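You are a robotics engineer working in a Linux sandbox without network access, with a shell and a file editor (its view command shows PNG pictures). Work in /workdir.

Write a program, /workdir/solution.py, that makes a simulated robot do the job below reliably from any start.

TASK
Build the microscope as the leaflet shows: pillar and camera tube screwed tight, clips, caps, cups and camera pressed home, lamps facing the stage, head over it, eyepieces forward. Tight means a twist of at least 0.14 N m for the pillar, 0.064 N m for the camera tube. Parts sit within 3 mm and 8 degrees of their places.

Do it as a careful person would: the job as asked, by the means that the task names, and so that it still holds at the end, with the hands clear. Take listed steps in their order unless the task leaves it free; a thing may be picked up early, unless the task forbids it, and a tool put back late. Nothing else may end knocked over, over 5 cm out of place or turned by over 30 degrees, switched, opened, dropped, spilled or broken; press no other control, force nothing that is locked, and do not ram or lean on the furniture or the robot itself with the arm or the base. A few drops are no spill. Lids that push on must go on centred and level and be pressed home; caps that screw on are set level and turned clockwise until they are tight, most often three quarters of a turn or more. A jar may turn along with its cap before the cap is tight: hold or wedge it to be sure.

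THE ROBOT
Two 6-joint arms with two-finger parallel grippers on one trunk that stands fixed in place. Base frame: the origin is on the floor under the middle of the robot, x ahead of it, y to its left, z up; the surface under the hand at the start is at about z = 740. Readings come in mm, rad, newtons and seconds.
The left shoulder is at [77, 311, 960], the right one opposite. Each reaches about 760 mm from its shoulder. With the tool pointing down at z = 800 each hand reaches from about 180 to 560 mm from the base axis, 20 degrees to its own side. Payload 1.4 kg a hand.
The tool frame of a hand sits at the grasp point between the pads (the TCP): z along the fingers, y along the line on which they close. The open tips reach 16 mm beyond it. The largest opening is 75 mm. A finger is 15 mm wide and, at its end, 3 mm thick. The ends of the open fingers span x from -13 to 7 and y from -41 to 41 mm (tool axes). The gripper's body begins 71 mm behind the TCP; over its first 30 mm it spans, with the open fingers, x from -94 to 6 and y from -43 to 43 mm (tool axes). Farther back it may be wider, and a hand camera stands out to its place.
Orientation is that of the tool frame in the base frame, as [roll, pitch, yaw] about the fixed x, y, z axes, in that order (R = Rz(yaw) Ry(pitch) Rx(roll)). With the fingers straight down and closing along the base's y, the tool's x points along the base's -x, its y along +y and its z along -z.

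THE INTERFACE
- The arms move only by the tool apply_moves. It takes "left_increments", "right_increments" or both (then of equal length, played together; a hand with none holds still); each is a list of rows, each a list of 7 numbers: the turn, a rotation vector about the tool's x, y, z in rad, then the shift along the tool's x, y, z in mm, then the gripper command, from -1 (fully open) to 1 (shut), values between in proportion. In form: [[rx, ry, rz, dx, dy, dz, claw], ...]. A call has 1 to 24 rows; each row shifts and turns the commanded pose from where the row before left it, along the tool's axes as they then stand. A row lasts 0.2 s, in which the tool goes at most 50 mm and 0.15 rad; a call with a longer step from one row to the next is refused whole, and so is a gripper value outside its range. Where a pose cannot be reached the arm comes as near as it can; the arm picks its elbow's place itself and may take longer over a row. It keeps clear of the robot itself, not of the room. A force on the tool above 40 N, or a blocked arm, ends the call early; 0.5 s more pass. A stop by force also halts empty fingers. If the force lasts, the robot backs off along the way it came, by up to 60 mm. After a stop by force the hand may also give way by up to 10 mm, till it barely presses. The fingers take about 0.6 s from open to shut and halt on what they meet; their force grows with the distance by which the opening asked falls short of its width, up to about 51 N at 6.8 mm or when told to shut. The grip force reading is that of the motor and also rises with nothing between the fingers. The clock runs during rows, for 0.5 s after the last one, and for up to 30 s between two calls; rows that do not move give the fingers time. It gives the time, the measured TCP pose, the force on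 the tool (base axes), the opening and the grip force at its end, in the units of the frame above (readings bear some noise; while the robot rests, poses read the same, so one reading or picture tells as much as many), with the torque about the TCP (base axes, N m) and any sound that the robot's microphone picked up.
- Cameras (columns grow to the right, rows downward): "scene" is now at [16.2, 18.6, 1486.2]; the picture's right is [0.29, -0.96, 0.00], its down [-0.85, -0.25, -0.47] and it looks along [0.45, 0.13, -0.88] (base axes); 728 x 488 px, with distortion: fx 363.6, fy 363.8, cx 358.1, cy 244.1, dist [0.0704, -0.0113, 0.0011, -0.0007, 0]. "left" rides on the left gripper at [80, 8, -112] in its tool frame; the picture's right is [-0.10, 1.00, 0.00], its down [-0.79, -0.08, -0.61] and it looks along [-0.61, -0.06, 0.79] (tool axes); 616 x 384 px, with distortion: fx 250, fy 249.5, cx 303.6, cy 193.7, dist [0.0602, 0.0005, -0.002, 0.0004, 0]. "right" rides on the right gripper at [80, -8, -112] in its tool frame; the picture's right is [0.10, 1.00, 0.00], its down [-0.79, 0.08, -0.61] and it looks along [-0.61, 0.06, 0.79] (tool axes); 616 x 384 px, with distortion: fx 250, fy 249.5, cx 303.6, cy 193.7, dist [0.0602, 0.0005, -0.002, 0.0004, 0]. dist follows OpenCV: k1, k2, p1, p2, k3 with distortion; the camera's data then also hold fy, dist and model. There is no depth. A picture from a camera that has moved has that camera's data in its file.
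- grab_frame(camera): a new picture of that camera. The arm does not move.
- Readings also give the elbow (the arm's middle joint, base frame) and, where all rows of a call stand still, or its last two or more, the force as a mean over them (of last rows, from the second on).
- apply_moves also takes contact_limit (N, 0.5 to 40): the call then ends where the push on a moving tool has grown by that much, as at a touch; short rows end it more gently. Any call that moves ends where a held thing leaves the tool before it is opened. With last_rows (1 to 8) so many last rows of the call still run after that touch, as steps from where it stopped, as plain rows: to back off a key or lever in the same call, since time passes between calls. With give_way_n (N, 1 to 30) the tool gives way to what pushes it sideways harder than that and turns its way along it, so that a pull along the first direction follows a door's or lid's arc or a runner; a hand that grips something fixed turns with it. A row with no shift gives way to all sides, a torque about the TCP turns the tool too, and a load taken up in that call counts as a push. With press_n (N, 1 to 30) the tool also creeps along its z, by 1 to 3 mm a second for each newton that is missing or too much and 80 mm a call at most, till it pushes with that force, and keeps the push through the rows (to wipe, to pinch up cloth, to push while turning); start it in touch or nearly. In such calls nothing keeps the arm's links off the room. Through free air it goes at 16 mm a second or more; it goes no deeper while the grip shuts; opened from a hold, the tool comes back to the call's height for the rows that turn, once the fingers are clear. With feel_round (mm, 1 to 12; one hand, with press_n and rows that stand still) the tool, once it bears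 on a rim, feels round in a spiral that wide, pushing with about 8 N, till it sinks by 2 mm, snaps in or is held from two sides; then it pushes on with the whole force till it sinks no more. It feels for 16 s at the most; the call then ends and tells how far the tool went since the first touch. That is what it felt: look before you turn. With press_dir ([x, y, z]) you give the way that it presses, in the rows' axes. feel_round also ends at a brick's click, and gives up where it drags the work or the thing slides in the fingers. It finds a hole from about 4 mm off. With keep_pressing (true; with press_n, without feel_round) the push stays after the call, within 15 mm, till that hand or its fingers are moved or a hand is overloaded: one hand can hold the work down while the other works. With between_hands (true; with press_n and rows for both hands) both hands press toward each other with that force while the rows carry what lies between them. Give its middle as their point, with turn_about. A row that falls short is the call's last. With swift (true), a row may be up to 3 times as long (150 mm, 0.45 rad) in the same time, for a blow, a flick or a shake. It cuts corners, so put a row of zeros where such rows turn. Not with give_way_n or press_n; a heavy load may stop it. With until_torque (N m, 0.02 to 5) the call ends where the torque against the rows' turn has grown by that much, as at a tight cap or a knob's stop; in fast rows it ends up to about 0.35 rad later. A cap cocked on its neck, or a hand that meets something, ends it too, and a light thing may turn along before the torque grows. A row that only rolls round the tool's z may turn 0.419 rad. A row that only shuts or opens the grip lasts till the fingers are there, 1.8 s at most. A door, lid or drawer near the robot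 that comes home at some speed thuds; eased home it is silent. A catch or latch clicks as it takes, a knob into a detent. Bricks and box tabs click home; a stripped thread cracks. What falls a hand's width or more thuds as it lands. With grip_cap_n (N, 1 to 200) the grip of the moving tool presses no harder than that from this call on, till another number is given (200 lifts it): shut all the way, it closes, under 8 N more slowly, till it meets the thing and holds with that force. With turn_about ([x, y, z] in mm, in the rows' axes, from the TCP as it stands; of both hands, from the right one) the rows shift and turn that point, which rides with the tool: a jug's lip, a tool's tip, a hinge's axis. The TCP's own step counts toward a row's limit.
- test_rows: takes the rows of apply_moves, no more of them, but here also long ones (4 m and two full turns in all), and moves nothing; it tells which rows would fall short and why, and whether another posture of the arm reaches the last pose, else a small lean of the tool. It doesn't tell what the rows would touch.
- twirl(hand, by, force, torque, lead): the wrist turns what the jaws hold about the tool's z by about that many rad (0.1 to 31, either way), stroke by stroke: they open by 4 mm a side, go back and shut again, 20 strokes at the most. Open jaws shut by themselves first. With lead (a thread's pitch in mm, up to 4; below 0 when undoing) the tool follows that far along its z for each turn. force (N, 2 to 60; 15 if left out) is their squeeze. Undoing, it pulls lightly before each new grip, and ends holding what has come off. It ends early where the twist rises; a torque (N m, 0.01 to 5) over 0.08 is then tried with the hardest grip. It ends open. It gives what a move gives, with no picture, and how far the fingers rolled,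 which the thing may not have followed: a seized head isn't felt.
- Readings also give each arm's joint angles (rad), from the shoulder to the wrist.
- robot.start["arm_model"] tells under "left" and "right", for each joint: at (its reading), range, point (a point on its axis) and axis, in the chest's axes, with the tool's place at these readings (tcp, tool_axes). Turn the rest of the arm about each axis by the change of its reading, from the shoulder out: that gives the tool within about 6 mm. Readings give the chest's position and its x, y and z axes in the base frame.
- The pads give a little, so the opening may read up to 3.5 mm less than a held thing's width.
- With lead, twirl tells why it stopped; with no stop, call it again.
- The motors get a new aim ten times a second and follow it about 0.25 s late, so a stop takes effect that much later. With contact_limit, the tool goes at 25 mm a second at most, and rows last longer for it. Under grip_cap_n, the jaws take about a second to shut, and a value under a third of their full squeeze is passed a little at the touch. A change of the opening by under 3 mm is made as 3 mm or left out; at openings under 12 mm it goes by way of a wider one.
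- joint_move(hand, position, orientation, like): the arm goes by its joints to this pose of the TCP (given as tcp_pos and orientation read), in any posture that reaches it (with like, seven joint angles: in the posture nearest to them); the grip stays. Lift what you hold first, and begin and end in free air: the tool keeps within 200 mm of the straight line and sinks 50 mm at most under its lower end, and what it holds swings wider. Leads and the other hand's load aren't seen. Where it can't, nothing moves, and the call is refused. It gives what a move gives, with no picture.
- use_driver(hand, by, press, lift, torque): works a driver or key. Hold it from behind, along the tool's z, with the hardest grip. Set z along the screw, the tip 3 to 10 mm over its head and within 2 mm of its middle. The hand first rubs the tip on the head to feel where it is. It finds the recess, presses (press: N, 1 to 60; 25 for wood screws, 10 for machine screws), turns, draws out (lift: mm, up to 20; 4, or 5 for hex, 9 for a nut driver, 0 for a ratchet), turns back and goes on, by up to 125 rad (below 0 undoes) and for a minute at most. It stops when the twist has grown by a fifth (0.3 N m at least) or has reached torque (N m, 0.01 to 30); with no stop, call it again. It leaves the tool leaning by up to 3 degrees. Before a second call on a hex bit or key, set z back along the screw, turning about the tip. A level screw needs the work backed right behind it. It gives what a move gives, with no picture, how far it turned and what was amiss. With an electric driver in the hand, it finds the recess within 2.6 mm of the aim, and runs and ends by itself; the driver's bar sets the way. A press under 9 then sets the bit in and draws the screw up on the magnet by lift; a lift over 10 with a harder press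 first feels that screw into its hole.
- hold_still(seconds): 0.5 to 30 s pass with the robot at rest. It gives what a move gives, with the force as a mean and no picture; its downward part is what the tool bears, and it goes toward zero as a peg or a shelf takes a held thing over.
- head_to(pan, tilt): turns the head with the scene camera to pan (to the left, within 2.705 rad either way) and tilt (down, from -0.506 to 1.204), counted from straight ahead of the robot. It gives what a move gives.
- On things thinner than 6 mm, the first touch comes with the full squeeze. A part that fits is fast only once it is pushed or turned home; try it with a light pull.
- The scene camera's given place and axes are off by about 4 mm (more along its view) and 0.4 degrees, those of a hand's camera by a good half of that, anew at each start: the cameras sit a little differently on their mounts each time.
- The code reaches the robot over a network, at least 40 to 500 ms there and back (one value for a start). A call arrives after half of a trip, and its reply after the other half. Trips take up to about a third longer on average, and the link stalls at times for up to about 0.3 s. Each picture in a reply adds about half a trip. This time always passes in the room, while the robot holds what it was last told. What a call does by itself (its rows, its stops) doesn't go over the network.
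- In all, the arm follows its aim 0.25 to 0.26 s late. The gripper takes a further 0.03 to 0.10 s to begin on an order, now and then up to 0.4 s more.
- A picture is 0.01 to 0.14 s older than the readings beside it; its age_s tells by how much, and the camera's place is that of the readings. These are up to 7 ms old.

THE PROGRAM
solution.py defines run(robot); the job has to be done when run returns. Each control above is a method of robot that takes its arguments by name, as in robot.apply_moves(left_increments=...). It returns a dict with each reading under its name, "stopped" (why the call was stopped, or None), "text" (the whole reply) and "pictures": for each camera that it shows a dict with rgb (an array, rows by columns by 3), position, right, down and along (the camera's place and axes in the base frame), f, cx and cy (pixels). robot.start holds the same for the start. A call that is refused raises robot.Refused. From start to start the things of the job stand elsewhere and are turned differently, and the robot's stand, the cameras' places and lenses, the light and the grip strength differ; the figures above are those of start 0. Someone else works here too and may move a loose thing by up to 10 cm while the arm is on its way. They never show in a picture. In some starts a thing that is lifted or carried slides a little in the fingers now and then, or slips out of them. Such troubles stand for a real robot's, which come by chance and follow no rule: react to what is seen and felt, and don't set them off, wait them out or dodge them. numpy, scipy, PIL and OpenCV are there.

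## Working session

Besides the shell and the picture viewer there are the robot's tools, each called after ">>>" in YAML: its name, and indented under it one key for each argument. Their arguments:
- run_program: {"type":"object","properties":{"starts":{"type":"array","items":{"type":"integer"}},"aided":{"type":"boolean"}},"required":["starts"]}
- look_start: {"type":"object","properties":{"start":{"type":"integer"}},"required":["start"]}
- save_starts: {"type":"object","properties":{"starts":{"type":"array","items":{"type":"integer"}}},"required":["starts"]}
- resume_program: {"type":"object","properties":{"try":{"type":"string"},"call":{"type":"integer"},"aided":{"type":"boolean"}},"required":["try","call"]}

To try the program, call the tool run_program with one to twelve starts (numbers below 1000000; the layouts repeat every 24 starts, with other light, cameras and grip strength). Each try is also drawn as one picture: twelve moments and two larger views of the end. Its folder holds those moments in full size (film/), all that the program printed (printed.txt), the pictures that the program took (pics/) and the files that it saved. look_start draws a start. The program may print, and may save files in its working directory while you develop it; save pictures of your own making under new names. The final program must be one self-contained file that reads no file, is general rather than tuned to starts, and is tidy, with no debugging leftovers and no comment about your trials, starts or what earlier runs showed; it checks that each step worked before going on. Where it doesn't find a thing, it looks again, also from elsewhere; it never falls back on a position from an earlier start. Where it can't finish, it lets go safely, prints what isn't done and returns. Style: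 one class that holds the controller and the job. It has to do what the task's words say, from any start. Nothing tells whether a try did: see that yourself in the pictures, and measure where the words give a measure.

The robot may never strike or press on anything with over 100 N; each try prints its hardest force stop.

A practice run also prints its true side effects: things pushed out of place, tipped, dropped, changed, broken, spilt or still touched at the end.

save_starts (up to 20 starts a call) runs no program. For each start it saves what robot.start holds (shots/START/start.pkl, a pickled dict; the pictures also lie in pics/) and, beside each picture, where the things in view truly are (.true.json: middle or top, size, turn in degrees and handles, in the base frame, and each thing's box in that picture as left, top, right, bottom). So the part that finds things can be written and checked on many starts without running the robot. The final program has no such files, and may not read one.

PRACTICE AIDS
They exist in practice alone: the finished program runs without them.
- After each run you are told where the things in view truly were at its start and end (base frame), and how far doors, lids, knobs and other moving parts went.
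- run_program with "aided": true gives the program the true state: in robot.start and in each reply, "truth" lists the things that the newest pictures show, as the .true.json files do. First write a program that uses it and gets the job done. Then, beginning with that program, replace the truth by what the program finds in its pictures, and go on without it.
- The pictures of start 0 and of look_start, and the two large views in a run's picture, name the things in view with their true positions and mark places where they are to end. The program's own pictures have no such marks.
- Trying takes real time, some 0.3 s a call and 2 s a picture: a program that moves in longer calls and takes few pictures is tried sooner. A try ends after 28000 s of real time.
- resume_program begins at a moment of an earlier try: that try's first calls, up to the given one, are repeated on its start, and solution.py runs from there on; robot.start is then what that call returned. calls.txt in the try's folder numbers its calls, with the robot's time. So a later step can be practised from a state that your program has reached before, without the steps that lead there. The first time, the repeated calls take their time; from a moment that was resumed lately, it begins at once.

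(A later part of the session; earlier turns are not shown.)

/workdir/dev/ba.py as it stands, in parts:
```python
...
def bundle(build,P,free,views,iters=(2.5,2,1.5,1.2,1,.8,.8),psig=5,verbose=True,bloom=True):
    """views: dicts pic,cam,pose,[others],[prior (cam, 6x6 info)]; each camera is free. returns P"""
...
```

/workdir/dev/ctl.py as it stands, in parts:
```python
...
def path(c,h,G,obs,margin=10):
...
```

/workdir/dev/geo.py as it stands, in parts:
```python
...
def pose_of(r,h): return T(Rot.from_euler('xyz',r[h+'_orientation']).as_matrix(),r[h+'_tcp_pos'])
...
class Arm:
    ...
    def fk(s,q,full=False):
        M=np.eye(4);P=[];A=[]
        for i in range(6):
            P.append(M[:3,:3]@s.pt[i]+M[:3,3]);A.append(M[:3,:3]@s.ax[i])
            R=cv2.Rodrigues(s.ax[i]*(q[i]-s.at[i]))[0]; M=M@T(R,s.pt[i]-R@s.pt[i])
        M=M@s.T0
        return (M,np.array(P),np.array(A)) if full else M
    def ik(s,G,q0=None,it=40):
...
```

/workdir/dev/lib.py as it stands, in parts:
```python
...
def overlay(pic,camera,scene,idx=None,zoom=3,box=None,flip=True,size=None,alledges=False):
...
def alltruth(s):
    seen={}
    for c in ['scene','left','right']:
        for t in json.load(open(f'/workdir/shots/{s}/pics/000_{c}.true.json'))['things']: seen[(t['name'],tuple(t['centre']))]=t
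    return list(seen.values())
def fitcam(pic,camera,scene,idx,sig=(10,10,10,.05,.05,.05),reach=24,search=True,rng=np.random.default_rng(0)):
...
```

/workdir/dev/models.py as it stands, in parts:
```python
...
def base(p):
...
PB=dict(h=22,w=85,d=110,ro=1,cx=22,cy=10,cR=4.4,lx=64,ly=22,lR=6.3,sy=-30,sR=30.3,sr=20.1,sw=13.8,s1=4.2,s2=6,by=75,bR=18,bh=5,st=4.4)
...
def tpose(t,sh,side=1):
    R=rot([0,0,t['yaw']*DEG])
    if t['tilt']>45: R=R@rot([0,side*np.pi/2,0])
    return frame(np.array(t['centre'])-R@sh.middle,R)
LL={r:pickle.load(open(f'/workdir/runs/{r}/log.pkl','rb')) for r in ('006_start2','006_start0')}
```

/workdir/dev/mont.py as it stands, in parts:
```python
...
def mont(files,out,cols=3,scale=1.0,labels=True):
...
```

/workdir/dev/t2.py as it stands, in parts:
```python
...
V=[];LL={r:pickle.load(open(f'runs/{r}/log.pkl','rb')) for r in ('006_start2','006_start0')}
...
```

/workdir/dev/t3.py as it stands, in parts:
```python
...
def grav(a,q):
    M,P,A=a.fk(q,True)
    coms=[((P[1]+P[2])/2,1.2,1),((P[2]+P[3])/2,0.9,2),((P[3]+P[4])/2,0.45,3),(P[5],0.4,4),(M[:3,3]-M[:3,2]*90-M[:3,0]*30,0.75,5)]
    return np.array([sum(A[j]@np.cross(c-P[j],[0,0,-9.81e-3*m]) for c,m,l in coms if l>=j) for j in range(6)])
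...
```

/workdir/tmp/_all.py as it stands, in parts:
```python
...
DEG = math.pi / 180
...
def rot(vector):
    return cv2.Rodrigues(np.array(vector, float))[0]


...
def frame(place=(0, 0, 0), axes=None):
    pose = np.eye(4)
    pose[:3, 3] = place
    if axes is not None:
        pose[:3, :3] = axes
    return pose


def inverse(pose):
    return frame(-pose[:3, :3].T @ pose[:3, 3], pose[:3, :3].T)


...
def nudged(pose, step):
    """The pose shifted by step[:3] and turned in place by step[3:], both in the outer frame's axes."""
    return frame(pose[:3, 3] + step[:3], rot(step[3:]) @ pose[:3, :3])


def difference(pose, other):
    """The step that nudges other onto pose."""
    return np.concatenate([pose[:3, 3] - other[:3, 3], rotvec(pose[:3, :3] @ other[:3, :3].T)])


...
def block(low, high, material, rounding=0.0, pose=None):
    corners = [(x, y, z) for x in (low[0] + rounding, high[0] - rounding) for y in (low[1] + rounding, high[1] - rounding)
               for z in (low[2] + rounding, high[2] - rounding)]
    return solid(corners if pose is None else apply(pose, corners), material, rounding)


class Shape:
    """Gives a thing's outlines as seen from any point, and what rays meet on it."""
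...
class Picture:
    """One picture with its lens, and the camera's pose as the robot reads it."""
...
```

```bash
cd /workdir; cat solution.py; cat dev/ba.py dev/t5.py dev/t3.py dev/t7.py dev/mont.py dev/crops.py; python -c "
import pickle
for r in ['007_start23','007_start11','007_start9']:
    L=pickle.load(open(f'runs/{r}/log.pkl','rb'))
    print(r,[(i,l['tag'],l['cam']) for i,l in enumerate(L)])
"
```

```text
import sys,os,time
sys.path.insert(0,'/workdir/dev')
def run(robot):
    import ctl
    from ctl import Ctl,tool,np,inv,rlog,T,alltruth,obstacles,view_pose,path,follow,clear,Rz,Ry,Rx
    np.set_printoptions(precision=1,suppress=True,linewidth=200)
    t0=time.time()
    c=Ctl(robot); S=int(os.getcwd().split('start')[-1])%24
    tr=alltruth(S); obs=obstacles(tr); rng=np.random.default_rng(S)
    b=[t for t in tr if t['name']=='microscope base'][0]; hd=[t for t in tr if 'head' in t['name']][0]; pl=[t for t in tr if 'plate' in t['name']][0]
    park={'left':tool([330,330,1000],0.,0.2),'right':tool([250,-450,1000],-0.6,0.2)}
    for h in park: follow(c,h,path(c,h,park[h],obs))
    c.shot('scene','scene')
    for h,sy in (('right',-300),('left',300)):
        tg=[('base',b['centre'],6)]+([('microscope head',hd['centre'],10)] if h=='right' else [('tray',np.array(pl['centre'])-[0,90,0],5)])
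        for name,P,n in tg:
            az=np.arctan2(P[1]-sy,P[0]-60); got=[]
            for k in range(900):
                dist={'base':rng.uniform(200,330),'microscope head':rng.uniform(190,260),'tray':rng.uniform(200,300)}[name]
                v=np.array([az+rng.uniform(-1.9,1.9),rng.uniform(-0.3,1.0),rng.uniform(-0.4,0.4)])
                if any(np.linalg.norm(v-g)<0.6*(1-k/1000) for g in got): continue
                G=view_pose(h,P,dist,*v,up=rng.uniform(0.2,0.4))
                if clear(G,obs)<20 or G[1,3]>400 or G[0,3]<260: continue
                p=path(c,h,G,obs,15)
                if p is None: continue
                follow(c,h,p); c.shot(h,name); got.append(v)
                if len(got)>=n: break
        follow(c,h,path(c,h,park[h],obs))
    if S==23:
        for h in park:
            follow(c,h,path(c,h,tool([520,200 if h=='left' else -150,1000],0,0.8),obs))
            for g in (-1,-0.5,0,0.5,1):
                c.g[h]=g; c.r=robot.apply_moves(**{h+'_increments':[[0]*6+[g]]*4}); c.shot(h,'grip'); print(h,g,c.r[h+'_width'],c.r[h+'_grasp_force'])
            c.g[h]=-1
        follow(c,'left',path(c,'left',tool([400,180,1000],-1.3,0.6),obs))
        for yaw,tilt,roll in ((0,0,0),(0.8,0,0),(1.57,0,0),(2.2,0,0),(-0.8,0,0),(0,0.9,0),(1.57,0.9,0),(1.57,1.3,1.57)):
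            p=path(c,'right',tool([400,-70,980],yaw,tilt,roll),obs)
            if p: follow(c,'right',p); c.shot('left','hand')
    c.save()
from lib import *
def bundle(build,P,free,views,iters=(2.5,2,1.5,1.2,1,.8,.8),psig=5,verbose=True,bloom=True):
    """views: dicts pic,cam,pose,[others],[prior (cam, 6x6 info)]; each camera is free. returns P"""
    P=dict(P);P0=dict(P);b=0
    for sp in iters:
        sh=build(P); var=[]
        for k in free:
            for h in (0.01,-0.01):
                s2=build({**P,k:P[k]+h})
                if all(len(getattr(s2,a))==len(getattr(sh,a)) for a in('rims','flanks','ridges')): break
            else: print('count mismatch',k); s2=sh
            var.append((s2,h))
        n=len(free)+1; S=np.eye(n)/psig**2; G=np.r_[[(P0[k]-P[k])/psig**2 for k in free],0]; keep=[];tot=0;cnt=0;res=[]
        if not bloom: S[-1,-1]=1e9
        for v in views:
            scene=[(sh,v['pose'])]+v.get('others',[]); C=v['cam']
            e=Edges(v['pic'],C,scene,0,int(3+2*sp))
            if e.count<8: keep.append(None);continue
            m,J=e.motion(C,v['pose']); J=-J@lever(v['pose'][:3,3]-C[:3,3]); t,w=e.match(m,sp); tot+=w.sum();cnt+=e.weight.sum(); v['score']=w.sum()/e.weight.sum()
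            res.append((w*t*t).sum())
            seen=inverse(C)@v['pose']; eye=inverse(seen)[:3,3]
            A=[((v['pic'].project(apply(seen,s2.outline(eye)[0][e.ids]))-e.pixels)*e.normals).sum(1)/h for s2,h in var]
            lum=lambda o:v['pic'].sample((e.pixels+o*e.normals)[None])[0].mean(1)
            l0,l1=lum(-2),lum(2); A=np.column_stack(A+[(l0-l1)/(l0+l1)]); A=np.clip(A,-8,8); t=t-b*A[:,-1]
            Cp,Pi=v.get('prior',(C,np.eye(6)*1e-6))
            H=Pi+J.T@(J*w[:,None]); g=Pi@difference(Cp,C)+J.T@(w*t); B=J.T@(A*w[:,None]); Hi=np.linalg.inv(H)
            S+=A.T@(A*w[:,None])-B.T@Hi@B; G+=A.T@(w*t)-B.T@Hi@g; keep.append((Hi,g,B)); v['H']=H
        d=np.linalg.solve(S,G); b+=d[-1]
        for k,x in zip(free,d): P[k]+=x
        for v,k in zip(views,keep):
            if k: v['cam']=nudged(v['cam'],k[0]@(k[1]-k[2]@d))
    sd=np.sqrt(np.diag(np.linalg.inv(S)))*0.5
    if verbose: print(' '.join(f"{k}={P[k]:.2f}({s:.2f})" for k,s in zip(free,sd)),'bloom %.2f score %.2f rms %.2f'%(b,tot/cnt,np.sqrt(sum(res)/tot)))
    return P
exec(open('dev/t3.py').read().split("for run in LL:")[0])
out={}
for run in LL:
  st=pickle.load(open(f'shots/{run[-1]}/start.pkl','rb'))
  for h in('left','right'):
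    a=Arm(st['arm_model'][h]); V=[]; mount=inverse(pose_of(st,h))@Picture(st['pictures'][h]).read
    def rd(e):
        q=np.array(e['r'][h+'_joint angles'])[[0,1,3,4,5,6]]; Tr=Picture(e['pic']).read@inverse(mount); q,_=a.ik(Tr,q); return q,Tr,grav(a,q)
    for r,i,C,H in D:
        e=LL[r][i]
        if r==run and e['cam']==h: V.append((*rd(e),C))
    def pred(x,q,Tr,g):
        Tp=a.fk(q+x[:6]+x[6:12]*g)@inverse(a.fk(q))@Tr@frame(x[12:15],rot(x[15:18]))
        return nudged(frame([460,50,760]),x[18:24])@frame([-460,-50,-760])@Tp@mount
    sig=np.array([.02,.02,.02,.06,.03,.03]+[1e-6,.002,.003,.01,.01,1e-6]+[2]*3+[.005]*3+[20,20,20,.003,.003,.003]); w=np.array([1,1,1,250,250,250])/0.7
    s=least_squares(lambda y:np.concatenate([difference(v[3],pred(y*sig,*v[:3]))*w for v in V]+[y]),np.zeros(24)); x=s.x*sig
    E=np.array([difference(v[3],pred(x,*v[:3])) for v in V]); print(run,h,np.sqrt((E**2).mean(0))*[1,1,1,57,57,57],x[:6]/DEG,x[7:11]*1000,x[18:21],x[21:]/DEG)
    for i,e in enumerate(LL[run]):
        if e['cam']==h: out[run,i]=pred(x,*rd(e))
for r,i,C,H in D: out[r,i]=C
pickle.dump(out,open('tmp/allcams.pkl','wb'))
from lib import *
from geo import Arm,pose_of
from scipy.optimize import least_squares
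LL={r:pickle.load(open(f'runs/{r}/log.pkl','rb')) for r in ('006_start2','006_start0')}
D=pickle.load(open('tmp/basecams2.pkl','rb'))
def grav(a,q):
    M,P,A=a.fk(q,True)
    coms=[((P[1]+P[2])/2,1.2,1),((P[2]+P[3])/2,0.9,2),((P[3]+P[4])/2,0.45,3),(P[5],0.4,4),(M[:3,3]-M[:3,2]*90-M[:3,0]*30,0.75,5)]
    return np.array([sum(A[j]@np.cross(c-P[j],[0,0,-9.81e-3*m]) for c,m,l in coms if l>=j) for j in range(6)])
for run in LL:
  st=pickle.load(open(f'shots/{run[-1]}/start.pkl','rb'))
  for h in('left','right'):
    a=Arm(st['arm_model'][h]); V=[]
    for r,i,C,H in D:
        e=LL[r][i]
        if r==run and e['cam']==h:
            q=np.array(e['r'][h+'_joint angles'])[[0,1,3,4,5,6]]; R=Picture(e['pic']).read; qc,_=a.ik(e['cmd'][h],q); qp=np.array(LL[r][i-1]['r'][h+'_joint angles'])[[0,1,3,4,5,6]]
            V.append((q,R,C,H,grav(a,q),np.sign(q-qp),pose_of(e['r'],h)))
    print(run,h,'fk vs read',np.abs([difference(a.fk(v[0]),v[6]) for v in V]).max(0)*[1,1,1,57,57,57], 'mount spread',np.std([difference(inverse(v[6])@v[1],inverse(V[0][6])@V[0][1]) for v in V],0)*[1,1,1,57,57,57])
    def err(x,v):
        q,R,C,H,g,sg,Tt=v
        dq=x[:6]+x[6:12]*g+x[24:30]*np.tanh(g/0.03)
        Cp=a.fk(q+dq)@inverse(a.fk(q))@R@frame(x[12:15],rot(x[15:18]))
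        Cp=nudged(frame([460,50,760]),x[18:24])@frame([-460,-50,-760])@Cp
        return difference(C,Cp)
    for name,sig in (('offs',[.05]*6+[1e-6]*6+[2]*3+[.005]*3+[.5,.5,.3,1e-4,1e-4,.006]+[1e-6]*6),('offs+flex',[.05]*6+[1e-6,.01,.01,.03,.03,.03]+[2]*3+[.005]*3+[.5,.5,.3,1e-4,1e-4,.006]+[1e-6]*6),('offs+flex+lash',[.05]*6+[1e-6,.01,.01,.03,.03,.03]+[2]*3+[.005]*3+[.5,.5,.3,1e-4,1e-4,.006]+[1e-6,.01,.01,.01,.01,.01]),('+mount',[.05]*6+[1e-6,.01,.01,.03,.03,.03]+[10]*3+[.05]*3+[.5,.5,.3,1e-4,1e-4,.006]+[1e-6,.01,.01,.01,.01,.01])):
        sig=np.array(sig); w=np.array([1,1,1,250,250,250])/0.7
        s=least_squares(lambda y:np.concatenate([err(y*sig,v)*w for v in V]+[y]),np.zeros(30)); x=s.x*sig
        E=np.array([err(x,v) for v in V])
        print('  ',name,'rms',np.sqrt((E**2).mean(0))*[1,1,1,57,57,57],'off',x[:6]/DEG,'flex',x[7:12]*1000,'lash',x[25:]*1000,'mount',x[12:15],x[15:18]/DEG)
from models import *
from ba import bundle
CC=pickle.load(open('tmp/allcams.pkl','rb'))
def views(name,sh,guess=None,tag=None):
    V=[]
    for run in LL:
      s=int(run.split('start')[1])
      for i,e in enumerate(LL[run]):
        if e['tag']!=(tag or name): continue
        pic=Picture(e['pic']); C=CC[run,i]
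        t=min([t for t in alltruth(s) if t['name']==name] or [dict(centre=[353,-283,747],yaw=0,tilt=0)],key=lambda t:angle(np.array(t['centre'])-C[:3,3],C[:3,2]-0.4*C[:3,1]))
        best=None
        for dy,side in guess or [(0,1)]:
            po=tpose({**t,'yaw':t['yaw']+dy},sh,side); C2,H,sc=fitcam(pic,C,[(sh,po)],[0],sig=(4,4,2,.005,.005,.005),reach=20)
            if best is None or sc>best[0]: best=(sc,po,C2,dy,side)
        # prior: orientation and height well known, sideways loose
        V.append(dict(pic=pic,cam=best[2],pose=best[1],prior=(C,np.diag(1/np.array([4,4,1.5,.006,.006,.006])**2)/4),id=(s,i,best[3:],round(best[0],2))))
    return V
if __name__=='__main__':
  ims=[];R={}
  for name,bld,P,fixed,g in (('stage clip',clip,PC,['r','pl'],[(90,1),(-90,1),(90,-1),(-90,-1)]),('spot lamp',lamp,PL,['hr'],[(90,1),(-90,1),(90,-1),(-90,-1)]),('camera tube',tube,PT,['r'],None),('eyepiece',eyepiece,PE,['r'],None),('pillar cap',cap,PK,['r'],None),('cup',cup,PU,['ri','z1'],None),('microscope camera',cam,PM,['w','h'],None),('spacer sleeve',sleeve,PS,['h'],None),('focus arm',arm,PA,['h','R0'],None),('pillar',pillar,PP,['h'],None)):
    V=views(name,bld(P),g); print(name,[v['id'] for v in V] if g else '')
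    for it in range(2): P=bundle(bld,P,[k for k in P if k not in fixed],V,iters=(3,2.5,2,2,1.5,1.2,1,.8,.8),psig=2,verbose=it==1,bloom=False)
    R[name]=P; sh=bld(P); print('   size',sh.high-sh.low)
    V.sort(key=lambda v:-v.get('score',0))
    for v in V[:4 if g else 2]: ims.append(overlay(v['pic'],v['cam'],[(sh,v['pose'])],box='auto',size=320,alledges=True))
  mont(ims,'tmp/a.png',6); pickle.dump(R,open('tmp/fit1.pkl','wb'))
import cv2,numpy as np,sys
def mont(files,out,cols=3,scale=1.0,labels=True):
    ims=[cv2.imread(f) if isinstance(f,str) else f for f in files]
    h=max(i.shape[0] for i in ims);w=max(i.shape[1] for i in ims)
    rows=(len(ims)+cols-1)//cols
    M=np.zeros((rows*h,cols*w,3),np.uint8)
    for k,i in enumerate(ims):
        i=i.copy()
        if labels and isinstance(files[k],str): cv2.putText(i,files[k][-28:],(3,12),0,0.45,(0,255,255),1)
        M[k//cols*h:k//cols*h+i.shape[0],k%cols*w:k%cols*w+i.shape[1]]=i
    if scale!=1: M=cv2.resize(M,None,fx=scale,fy=scale,interpolation=cv2.INTER_CUBIC if scale>1 else cv2.INTER_AREA)
    cv2.imwrite(out,M)
if __name__=='__main__':
    mont(sys.argv[4:],sys.argv[1],int(sys.argv[2]),float(sys.argv[3]))
import sys;sys.path.insert(0,'/workdir/dev')
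from ctl import *
from mont import mont
def crops(names,out,runs=('006_start2','006_start0'),half=60,size=320,cols=6,gamma=0.7):
    ims=[]
    for run in runs:
        L=pickle.load(open(f'runs/{run}/log.pkl','rb')); tr=alltruth(int(run.split('start')[1]))
        for i,e in enumerate(L):
            if e['tag'] not in names: continue
            p=e['pic']; cand=[t['centre'] for t in tr if t['name'].endswith(e['tag'])] or [[352,-283,745]]
            P=min(cand,key=lambda c:np.linalg.norm(np.array(c)-p['position'])); u,v=project(p,P)[0]
            s=size/2/half; M=np.array([[-s,0,size/2+s*u],[0,-s,size/2+s*v]])
            im=cv2.warpAffine(p['rgb'][...,::-1],M,(size,size),flags=cv2.INTER_CUBIC)
            im=(255*(im/255.)**gamma).astype(np.uint8)
            cv2.putText(im,f"{run[-1]}:{i}",(3,14),0,0.5,(0,255,255),1); ims.append(im)
    mont(ims,out,cols)
if __name__=='__main__':
    crops(['stage clip','spot lamp'],'tmp/a.png',half=75)
    crops(['camera tube','eyepiece','pillar cap','cup','microscope camera'],'tmp/b.png',half=55,size=280,cols=7)
007_start23 [(0, 'scene', 'scene'), (1, 'base', 'right'), (2, 'base', 'right'), (3, 'base', 'right'), (4, 'base', 'right'), (5, 'base', 'right'), (6, 'base', 'right'), (7, 'microscope head', 'right'), (8, 'microscope head', 'right'), (9, 'microscope head', 'right'), (10, 'microscope head', 'right'), (11, 'microscope head', 'right'), (12, 'microscope head', 'right'), (13, 'microscope head', 'right'), (14, 'microscope head', 'right'), (15, 'microscope head', 'right'), (16, 'microscope head', 'right'), (17, 'base', 'left'), (18, 'base', 'left'), (19, 'base', 'left'), (20, 'base', 'left'), (21, 'base', 'left'), (22, 'base', 'left'), (23, 'tray', 'left'), (24, 'tray', 'left'), (25, 'tray', 'left'), (26, 'tray', 'left'), (27, 'tray',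 'left'), (28, 'grip', 'left'), (29, 'grip', 'left'), (30, 'grip', 'left'), (31, 'grip', 'left'), (32, 'grip', 'left'), (33, 'grip', 'right'), (34, 'grip', 'right'), (35, 'grip', 'right'), (36, 'grip', 'right'), (37, 'grip', 'right'), (38, 'hand', 'left'), (39, 'hand', 'left'), (40, 'hand', 'left'), (41, 'hand', 'left')]
007_start11 [(0, 'scene', 'scene'), (1, 'base', 'right'), (2, 'base', 'right'), (3, 'base', 'right'), (4, 'base', 'right'), (5, 'base', 'right'), (6, 'base', 'right'), (7, 'microscope head', 'right'), (8, 'base', 'left'), (9, 'base', 'left'), (10, 'base', 'left'), (11, 'base', 'left'), (12, 'base', 'left'), (13, 'base', 'left'), (14, 'tray', 'left'), (15, 'tray', 'left'), (16, 'tray', 'left'), (17, 'tray', 'left'), (18, 'tray', 'left')]
007_start9 [(0, 'scene', 'scene'), (1, 'base', 'right'), (2, 'base', 'right'), (3, 'base', 'right'), (4, 'base', 'right'), (5, 'base', 'right'), (6, 'base', 'right'), (7, 'microscope head', 'right'), (8, 'microscope head', 'right'), (9, 'microscope head', 'right'), (10, 'microscope head', 'right'), (11, 'microscope head', 'right'), (12, 'microscope head', 'right'), (13, 'microscope head', 'right'), (14, 'microscope head', 'right'), (15, 'microscope head', 'right'), (16, 'microscope head', 'right'), (17, 'base', 'left'), (18, 'base', 'left'), (19, 'base', 'left'), (20, 'base', 'left'), (21, 'base', 'left'), (22, 'base', 'left'), (23, 'tray', 'left'), (24, 'tray', 'left'), (25, 'tray', 'left'), (26, 'tray', 'left'), (27, 'tray', 'left')]
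```

```bash
cd /workdir; cat > /tmp/v.py <<'E'
import sys;sys.path.insert(0,'/workdir/dev')
from lib import *
def show(run,ids,out,cols=3,scale=1,g=0.75):
    L=pickle.load(open(f'runs/{run}/log.pkl','rb')); ims=[]
    for i in ids:
        im=L[i]['pic']['rgb'][...,::-1]
        if L[i]['cam']!='scene': im=im[::-1,::-1]
        im=(255*(im/255.)**g).astype(np.uint8).copy(); cv2.putText(im,str(i),(3,14),0,0.5,(0,255,255),1); ims.append(im)
    mont(ims,out,cols,scale)
show('007_start23',range(7,16),'tmp/a.png')
show('007_start23',list(range(23,28))+[28,30,32,38,39,40,41],'tmp/b.png')
E
cp /tmp/v.py dev/v.py; python /tmp/v.py
```

```text
(no output)
```

View /workdir/tmp/a.png

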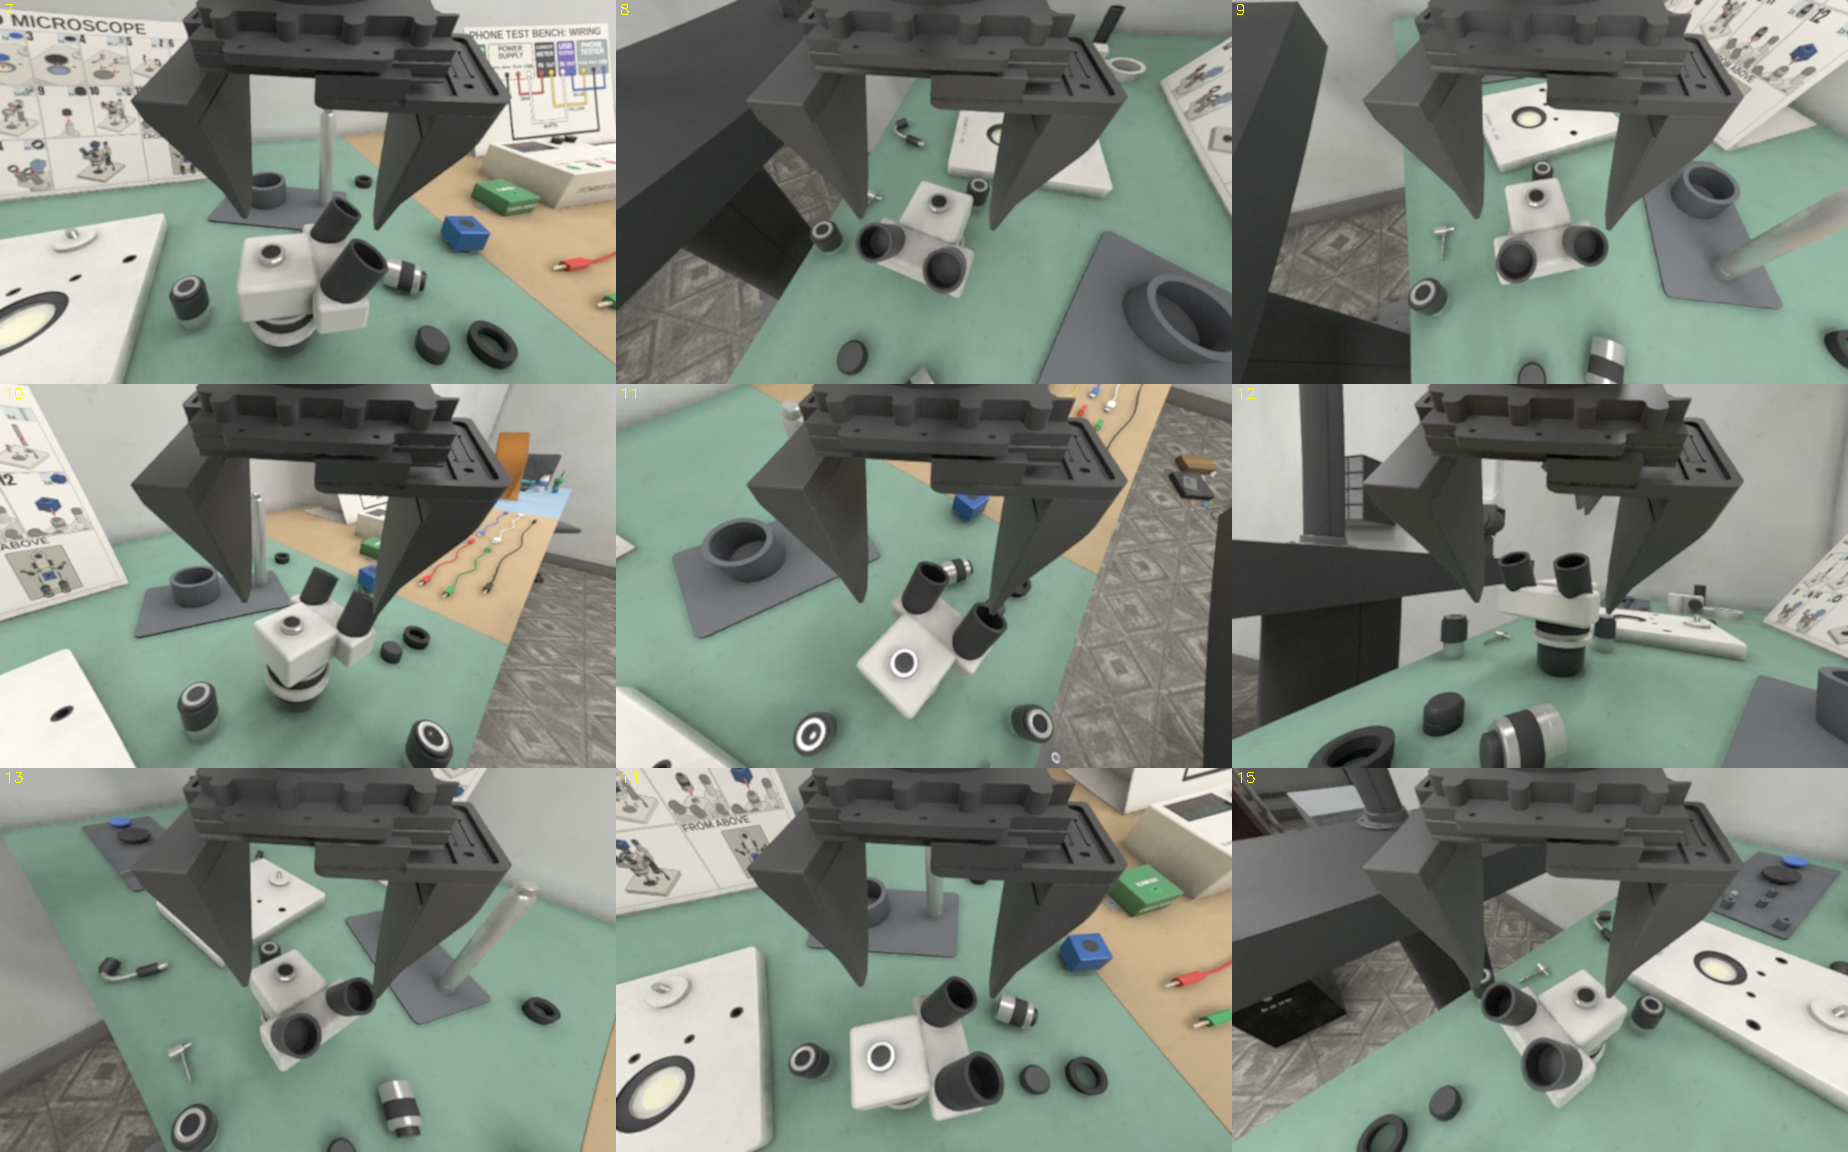

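View /workdir/tmp/b.png

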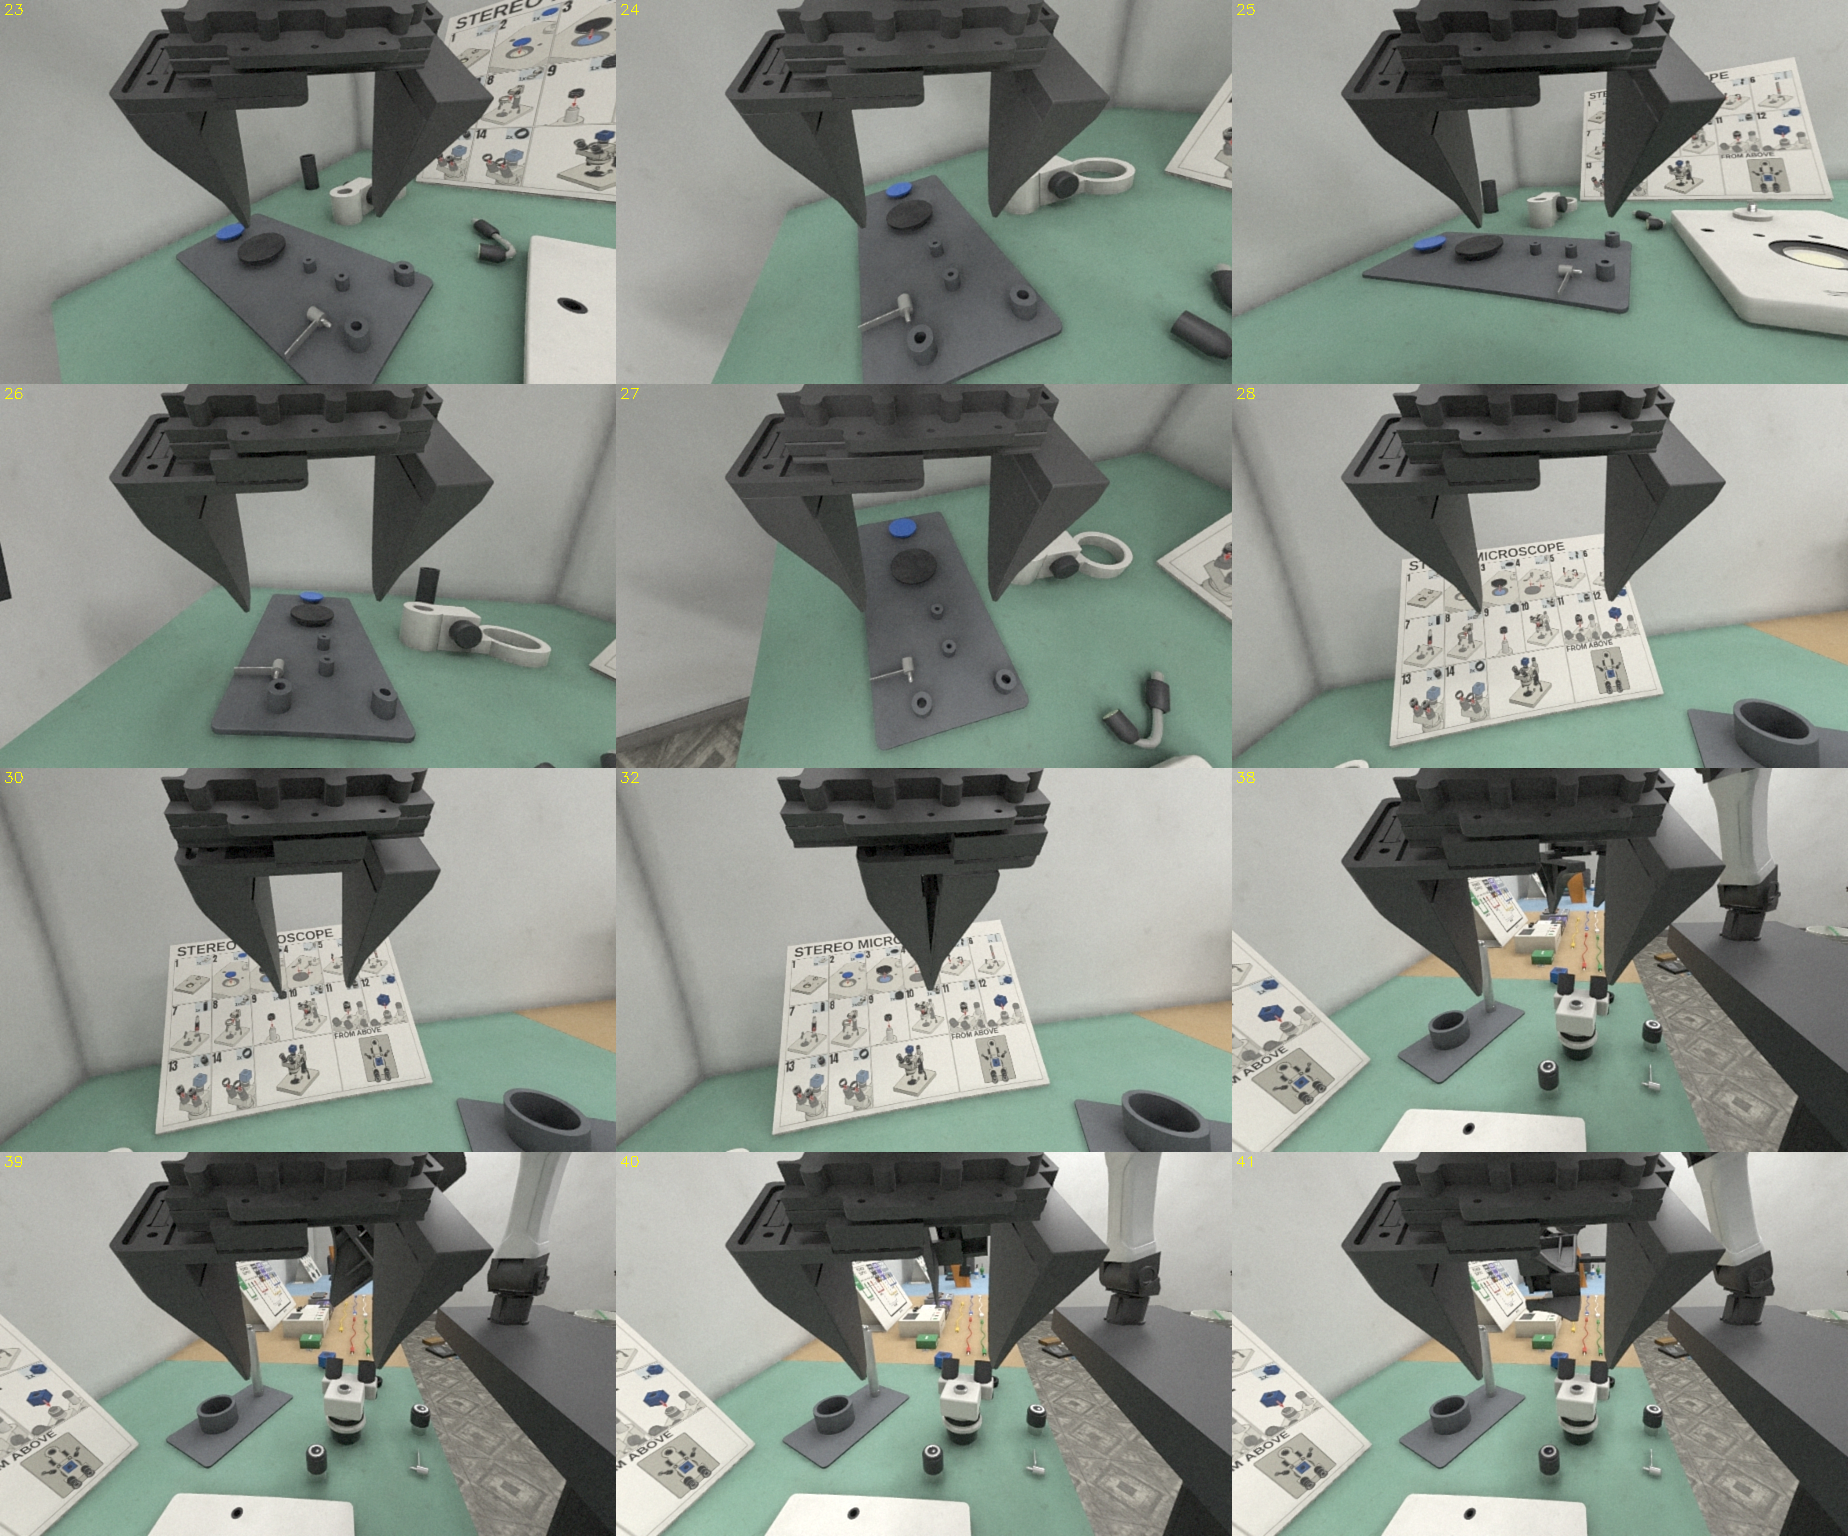

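```bash
cd /workdir; cat dev/t2.py; cat > dev/t8.py <<'E'
from models import *
from geo import Arm,pose_of
from scipy.optimize import least_squares
exec('def grav'+open('dev/t3.py').read().split('def grav')[1].split('for run in LL')[0])
B=base({**PB,'ro':0}); out={}
for run in ['007_start23','007_start11','007_start9']:
  L=pickle.load(open(f'runs/{run}/log.pkl','rb')); s=int(run.split('start')[1]); st=pickle.load(open(f'shots/{s}/start.pkl','rb'))
  t=[t for t in alltruth(s) if t['name']=='microscope base'][0]; po=frame([*t['centre'][:2],740],rot([0,0,t['yaw']*DEG]))
  for h in('left','right'):
    a=Arm(st['arm_model'][h]); V=[]; mount=inverse(pose_of(st,h))@Picture(st['pictures'][h]).read
    def rd(e):
        q=np.array(e['r'][h+'_joint angles'])[[0,1,3,4,5,6]]; Tr=Picture(e['pic']).read@inverse(mount); q,_=a.ik(Tr,q); return q,Tr,grav(a,q)
    for i,e in enumerate(L):
        if e['cam']==h and e['tag']=='base':
            pic=Picture(e['pic']); best=max((fitcam(pic,pic.read,[(B,po)],[0],sig=(15,15,10,.05,.05,.05),reach=40,rng=np.random.default_rng(k)) for k in range(4)),key=lambda r:r[2])
            print(run,h,i,round(best[2],2),difference(best[0],pic.read)*[1,1,1,57,57,57])
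            if best[2]>0.5: V.append((*rd(e),best[0]))
    def pred(x,q,Tr,g):
        Tp=a.fk(q+x[:6]+x[6:12]*g)@inverse(a.fk(q))@Tr@frame(x[12:15],rot(x[15:18]))
        return nudged(frame([460,50,760]),x[18:24])@frame([-460,-50,-760])@Tp@mount
    sig=np.array([.02,.02,.02,.06,.03,.03]+[1e-6,.002,.003,.01,.01,1e-6]+[2]*3+[.005]*3+[20,20,20,.003,.003,.003]); w=np.array([1,1,1,250,250,250])/0.7
    r=least_squares(lambda y:np.concatenate([difference(v[3],pred(y*sig,*v[:3]))*w for v in V]+[y]),np.zeros(24),loss='soft_l1',f_scale=2); x=r.x*sig
    E=np.array([difference(v[3],pred(x,*v[:3])) for v in V]); print(run,h,np.sqrt((E**2).mean(0))*[1,1,1,57,57,57],x[:6]/DEG,x[7:11]*1000,x[18:21],x[21:]/DEG)
    for i,e in enumerate(L):
        if e['cam']==h: out[run,i]=pred(x,*rd(e))
pickle.dump(out,open('tmp/cams7.pkl','wb'))
E
time python dev/t8.py; python -c "
import sys;sys.path.insert(0,'dev')
from lib import *
for s in (23,9,11):
  print([t for t in alltruth(s) if 'head' in t['name'] or 'base' in t['name']])
"
```

```text
from models import *
from ba import bundle
V=[];LL={r:pickle.load(open(f'runs/{r}/log.pkl','rb')) for r in ('006_start2','006_start0')}
for run,i,C,sc in pickle.load(open('tmp/basecams.pkl','rb')):
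    t=[t for t in alltruth(int(run[-1])) if 'base' in t['name']][0]
    po=frame([*t['centre'][:2],740],rot([0,0,t['yaw']*DEG]))
    V.append(dict(pic=Picture(LL[run][i]['pic']),cam=C,pose=po,run=run,i=i))
P=bundle(base,PB,[k for k in PB if k not in('lx','bR','bh','sw')],V)
P=bundle(base,P,[k for k in PB if k not in('lx','bR','bh','sw')],V)
pickle.dump([(v['run'],v['i'],v['cam'],v['H']) for v in V],open('tmp/basecams2.pkl','wb'))

mont([overlay(V[i]['pic'],V[i]['cam'],[(base(P),V[i]['pose'])],box=(130,0,480,215),zoom=2.6,alledges=True) for i in (14,15,18,25)],'tmp/a.png',2)
007_start23 left 17 0.8 [ 2.27  4.39  6.76  2.95  1.06 -0.41]
007_start23 left 18 0.81 [-1.63  0.81 -2.17  3.02  1.33 -1.15]
007_start23 left 19 0.83 [ 5.14  0.6   6.52  2.62  0.78 -1.84]
007_start23 left 20 0.83 [-1.37 -1.88  0.3   2.52  1.3  -2.09]
007_start23 left 21 0.82 [ 5.2   2.08  5.15  2.85  0.78 -1.13]
007_start23 left 22 0.78 [ 0.06  2.52  2.55  2.87  1.38 -1.08]
007_start23 left [0.43 0.59 0.34 0.1  0.09 0.11] [ 0.74  0.6   0.07  0.71  2.3  -0.99] [0.1  0.34 5.87 2.34] [5.89 0.22 6.54] [ 0.04  0.02 -0.02]
007_start23 right 1 0.72 [-8.65 -0.87 -1.12 -0.2  -0.83 -2.76]
007_start23 right 2 0.82 [-10.56   0.86   3.22  -1.4   -0.26  -3.01]
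007_start23 right 3 0.77 [-5.85 -5.13  4.12 -2.35  1.03 -2.57]
007_start23 right 4 0.75 [-2.72  3.68 -1.15 -0.27 -2.39 -2.36]
007_start23 right 5 0.73 [-7.59  0.46 -3.47  0.11 -2.89 -1.87]
007_start23 right 6 0.73 [-9.43  3.87  1.36 -1.7  -0.57 -3.  ]
007_start23 right [1.03 1.2  0.59 0.12 0.15 0.11] [1.53 1.7  0.81 0.02 3.23 3.21] [-1.39  0.43 -1.47 -8.12] [ 8.67 -2.72 10.51] [-0.   -0.05  0.03]
007_start11 left 8 0.82 [-0.24  1.13  3.95 -1.    2.88  2.76]
007_start11 left 9 0.74 [-8.89  8.97 -3.   -2.14  4.17  2.05]
007_start11 left 10 0.76 [-7.79 11.14  0.24 -1.25  3.83  2.77]
007_start11 left 11 0.82 [11.51  1.15  1.69 -0.23  1.92  3.22]
007_start11 left 12 0.77 [-1.05  0.04  1.41 -1.4   2.19  1.51]
007_start11 left 13 0.77 [-6.67  4.12 -0.79 -1.48  3.43  0.95]
007_start11 left [0.92 0.55 0.61 0.17 0.12 0.11] [-0.72  1.46 -0.13  1.18 -1.75  2.67] [-0.77  0.89  0.53  3.7 ] [6.86 3.99 3.64] [ 0.11 -0.04  0.01]
007_start11 right 1 0.82 [-2.75  7.62  0.11  2.38 -2.97 -1.67]
007_start11 right 2 0.8 [-5.85  6.85  1.27  1.73 -1.73 -1.29]
007_start11 right 3 0.78 [-8.79  9.26 -3.25  2.61 -2.17 -1.66]
007_start11 right 4 0.77 [-6.64  5.2   0.36  1.03 -1.88 -1.92]
007_start11 right 5 0.82 [-6.59  1.92  2.96  0.65 -2.12 -1.91]
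007_start11 right 6 0.71 [-9.14  5.68  1.2   3.26 -2.07 -0.5 ]
007_start11 right [1.03 0.9  0.71 0.19 0.13 0.37] [ 0.01  2.12  1.46 -3.74  0.94  1.53] [-3.11 -2.1   1.23  6.07] [-12.22   0.96   2.3 ] [ 0.08 -0.11 -0.01]
007_start9 left 17 0.81 [3.49 8.95 4.97 3.19 3.41 1.62]
007_start9 left 18 0.8 [ 3.7  10.07  4.26  3.28  3.2   1.62]
007_start9 left 19 0.8 [ 8.04  3.27 -6.71  3.12  3.04  1.04]
007_start9 left 20 0.8 [ 5.27 -0.67  3.76  2.75  3.5   1.38]
007_start9 left 21 0.78 [-1.65  6.06 -0.35  1.19  5.35  1.45]
007_start9 left 22 0.83 [5.2  3.2  6.64 2.57 3.3  1.55]
007_start9 left [0.57 0.39 0.12 0.12 0.17 0.17] [ 0.87  0.85 -0.07  3.83  0.87  2.34] [-0.34  0.28  3.56  0.15] [17.63  6.76  2.5 ] [-0.01  0.04 -0.03]
007_start9 right 1 0.8 [ -5.07 -12.75   1.97  -0.41   3.01  -2.62]
007_start9 right 2 0.81 [-0.94 -1.78  1.91 -0.39  1.79 -2.25]
007_start9 right 3 0.82 [-5.4  -5.21  3.23 -0.66  2.2  -2.64]
007_start9 right 4 0.81 [ -4.05 -11.77  -1.75  -0.83   2.93  -2.07]
007_start9 right 5 0.82 [ 4.44  0.83  1.14 -0.23  1.08 -2.71]
007_start9 right 6 0.82 [-5.94 -1.94  4.83 -0.59  2.21 -2.25]
007_start9 right [0.8  1.48 0.52 0.11 0.1  0.19] [-1.01  0.78  0.13  0.68 -0.54  1.79] [-0.07  0.56  6.1   0.95] [0.54 1.44 6.94] [-0.06 -0.04 -0.02]
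[{'name': 'microscope base', 'centre': [486.0, 189.0, 760.0], 'size': [170.0, 220.0, 41.0], 'yaw': -86.0, 'tilt': 0, 'foot_top_z': [740.0, 781.0], 'box': [585, 243, 631, 290]}, {'name': 'microscope head', 'centre': [394.0, -50.0, 802.0], 'size': [90.0, 102.0, 123.0], 'yaw': -7.0, 'tilt': 0, 'foot_top_z': [740.0, 863.0], 'box': [552, 171, 630, 263]}]
[{'name': 'microscope base', 'centre': [464.0, 89.0, 760.0], 'size': [170.0, 220.0, 41.0], 'yaw': -86.0, 'tilt': 0, 'foot_top_z': [740.0, 781.0], 'box': [358, 113, 504, 235]}, {'name': 'microscope head', 'centre': [261.0, 17.0, 802.0], 'size': [90.0, 102.0, 123.0], 'yaw': -108.0, 'tilt': 0, 'foot_top_z': [740.0, 863.0], 'box': [381, -10, 545, 108]}]
[{'name': 'microscope base', 'centre': [532.0, 56.0, 760.0], 'size': [170.0, 220.0, 41.0], 'yaw': -83.0, 'tilt': 0, 'foot_top_z': [740.0, 781.0], 'box': [402, 146, 546, 251]}, {'name': 'microscope head', 'centre': [680.0, -107.0, 772.0], 'size': [90.0, 102.0, 123.0], 'yaw': 150.0, 'tilt': 61, 'foot_top_z': [698.0, 847.0], 'box': [312, 242, 368, 297]}]
real	0m13.074s
user	0m21.387s
sys	0m2.041s
```

```bash
cd /workdir; cat > dev/t9.py <<'E'
from models import *
from ba import bundle
CC=pickle.load(open('tmp/cams7.pkl','rb'))
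def head(p):
    t=p['t']*DEG; ax=np.array([0,-np.sin(t),np.cos(t)])
    return Shape(L((0,-p['ol'],B),(p['o0'],-p['ol'],B),(p['o1'],-p['oc'],B),(p['o1'],0,W),(p['f'],0,W),(p['f'],p['f1'],W),(p['g'],p['f1'],B),(p['g'],p['g1'],W),(p['g2'],p['g1'],W),(p['g2'],p['b0'],W)),
      block((-p['w'],p['y0'],p['b0']),(p['w'],p['y1'],p['b1']),W,p['ro']),
      block((-p['pw'],p['py0'],p['pz0']),(p['pw'],p['py1'],p['pz1']),W,p['ro']),
      L((p['nr'],p['b1'],M),(p['nr'],p['n1'],M),(p['ni'],p['n1'],B),(0,p['n1'],B),at=(0,p['ny'],0)),
      *[L((p['tr'],-p['tl'],B),(p['tr'],0,B),(p['ti'],0,B),(p['ti'],-20,B),(0,-20,B),at=(s*p['tx'],p['ty'],p['tz']),axis=ax) for s in(1,-1)])
PH=dict(t=30,ol=30,o0=22,oc=26,o1=25,f=32,f1=8,g=29,g1=20,g2=28,b0=28,w=27,y0=-27,y1=29,b1=62,ro=3,pw=45,py0=-58,py1=-24,pz0=26,pz1=52,nr=10,n1=69,ni=7,ny=2,tr=15,tl=42,ti=12,tx=29,ty=-56,tz=86)
V=[];sh=head(PH)
for run in ['007_start23','007_start9']:
    Lg=pickle.load(open(f'runs/{run}/log.pkl','rb')); t=[t for t in alltruth(int(run.split('start')[1])) if 'head' in t['name']][0]
    for i,e in enumerate(Lg):
        if e['tag']!='microscope head': continue
        pic=Picture(e['pic']); C=CC[run,i]; po=tpose(t,sh); po[2,3]=770
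        C2,H,sc=fitcam(pic,C,[(sh,po)],[0],sig=(4,4,2,.005,.005,.005),reach=20)
        V.append(dict(pic=pic,cam=C2,pose=po,prior=(C,np.diag(1/np.array([4,4,2,.008,.008,.008])**2)/4),id=(run,i)))
P=PH
for it in range(3): P=bundle(head,P,[k for k in P if k not in ('pw','ol','tl','ro')],V,iters=(4,3,2.5,2,2,1.5,1.2,1,.8,.8),psig=3,bloom=False)
sh=head(P); print(sh.high-sh.low,[round(v['score'],2) for v in V])
mont([overlay(v['pic'],v['cam'],[(sh,v['pose'])],box='auto',size=460,alledges=True) for v in [V[i] for i in (0,1,3,5,7,9,10,11,12,13,14,16)]],'tmp/a.png',4)
pickle.dump((P,V),open('tmp/fithead.pkl','wb'))
E
time python dev/t9.py
```

```text
t=29.26(0.13) o0=24.65(0.08) oc=20.91(0.72) o1=25.26(0.09) f=31.96(0.04) f1=10.88(0.08) g=29.18(0.04) g1=22.52(0.07) g2=28.96(0.04) b0=27.12(0.09) w=27.91(0.03) y0=-26.00(0.10) y1=31.88(0.05) b1=60.72(0.09) py0=-56.39(0.07) py1=-20.47(0.06) pz0=29.92(0.10) pz1=56.51(0.13) nr=7.12(0.02) n1=67.45(0.10) ni=7.23(0.03) ny=8.06(0.07) tr=14.65(0.02) ti=8.47(1.10) tx=27.99(0.03) ty=-56.29(0.09) tz=82.77(0.11) bloom -0.00 score 0.74 rms 0.49
t=29.35(0.13) o0=24.10(0.07) oc=6.36(0.33) o1=27.20(0.11) f=31.90(0.04) f1=11.10(0.08) g=29.34(0.04) g1=22.87(0.07) g2=29.53(0.04) b0=27.39(0.09) w=27.95(0.03) y0=-25.90(0.10) y1=31.91(0.05) b1=60.85(0.09) py0=-56.42(0.07) py1=-20.46(0.06) pz0=30.03(0.10) pz1=56.61(0.13) nr=7.12(0.02) n1=67.56(0.10) ni=7.24(0.03) ny=8.06(0.07) tr=14.66(0.02) ti=8.47(1.50) tx=28.02(0.03) ty=-56.34(0.09) tz=82.84(0.11) bloom -0.00 score 0.74 rms 0.50
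t=29.39(0.13) o0=23.98(0.06) oc=-11.13(0.09) o1=29.36(0.06) f=31.93(0.04) f1=11.28(0.08) g=29.53(0.04) g1=23.07(0.08) g2=29.90(0.04) b0=27.42(0.09) w=27.97(0.03) y0=-25.90(0.10) y1=31.87(0.05) b1=60.73(0.10) py0=-56.45(0.07) py1=-20.52(0.06) pz0=29.91(0.10) pz1=56.49(0.13) nr=7.13(0.02) n1=67.48(0.10) ni=7.24(0.03) ny=7.97(0.06) tr=14.66(0.02) ti=8.47(1.50) tx=28.01(0.03) ty=-56.40(0.09) tz=82.69(0.11) bloom -0.00 score 0.74 rms 0.49
[ 88.24 100.82 119.89] [np.float64(0.78), np.float64(0.75), np.float64(0.76), np.float64(0.69), np.float64(0.7), np.float64(0.71), np.float64(0.75), np.float64(0.78), np.float64(0.77), np.float64(0.76), np.float64(0.63), np.float64(0.77), np.float64(0.75), np.float64(0.74), np.float64(0.73), np.float64(0.74), np.float64(0.77), np.float64(0.72), np.float64(0.75), np.float64(0.78)]
real	0m12.549s
user	0m13.557s
sys	0m0.570s
```

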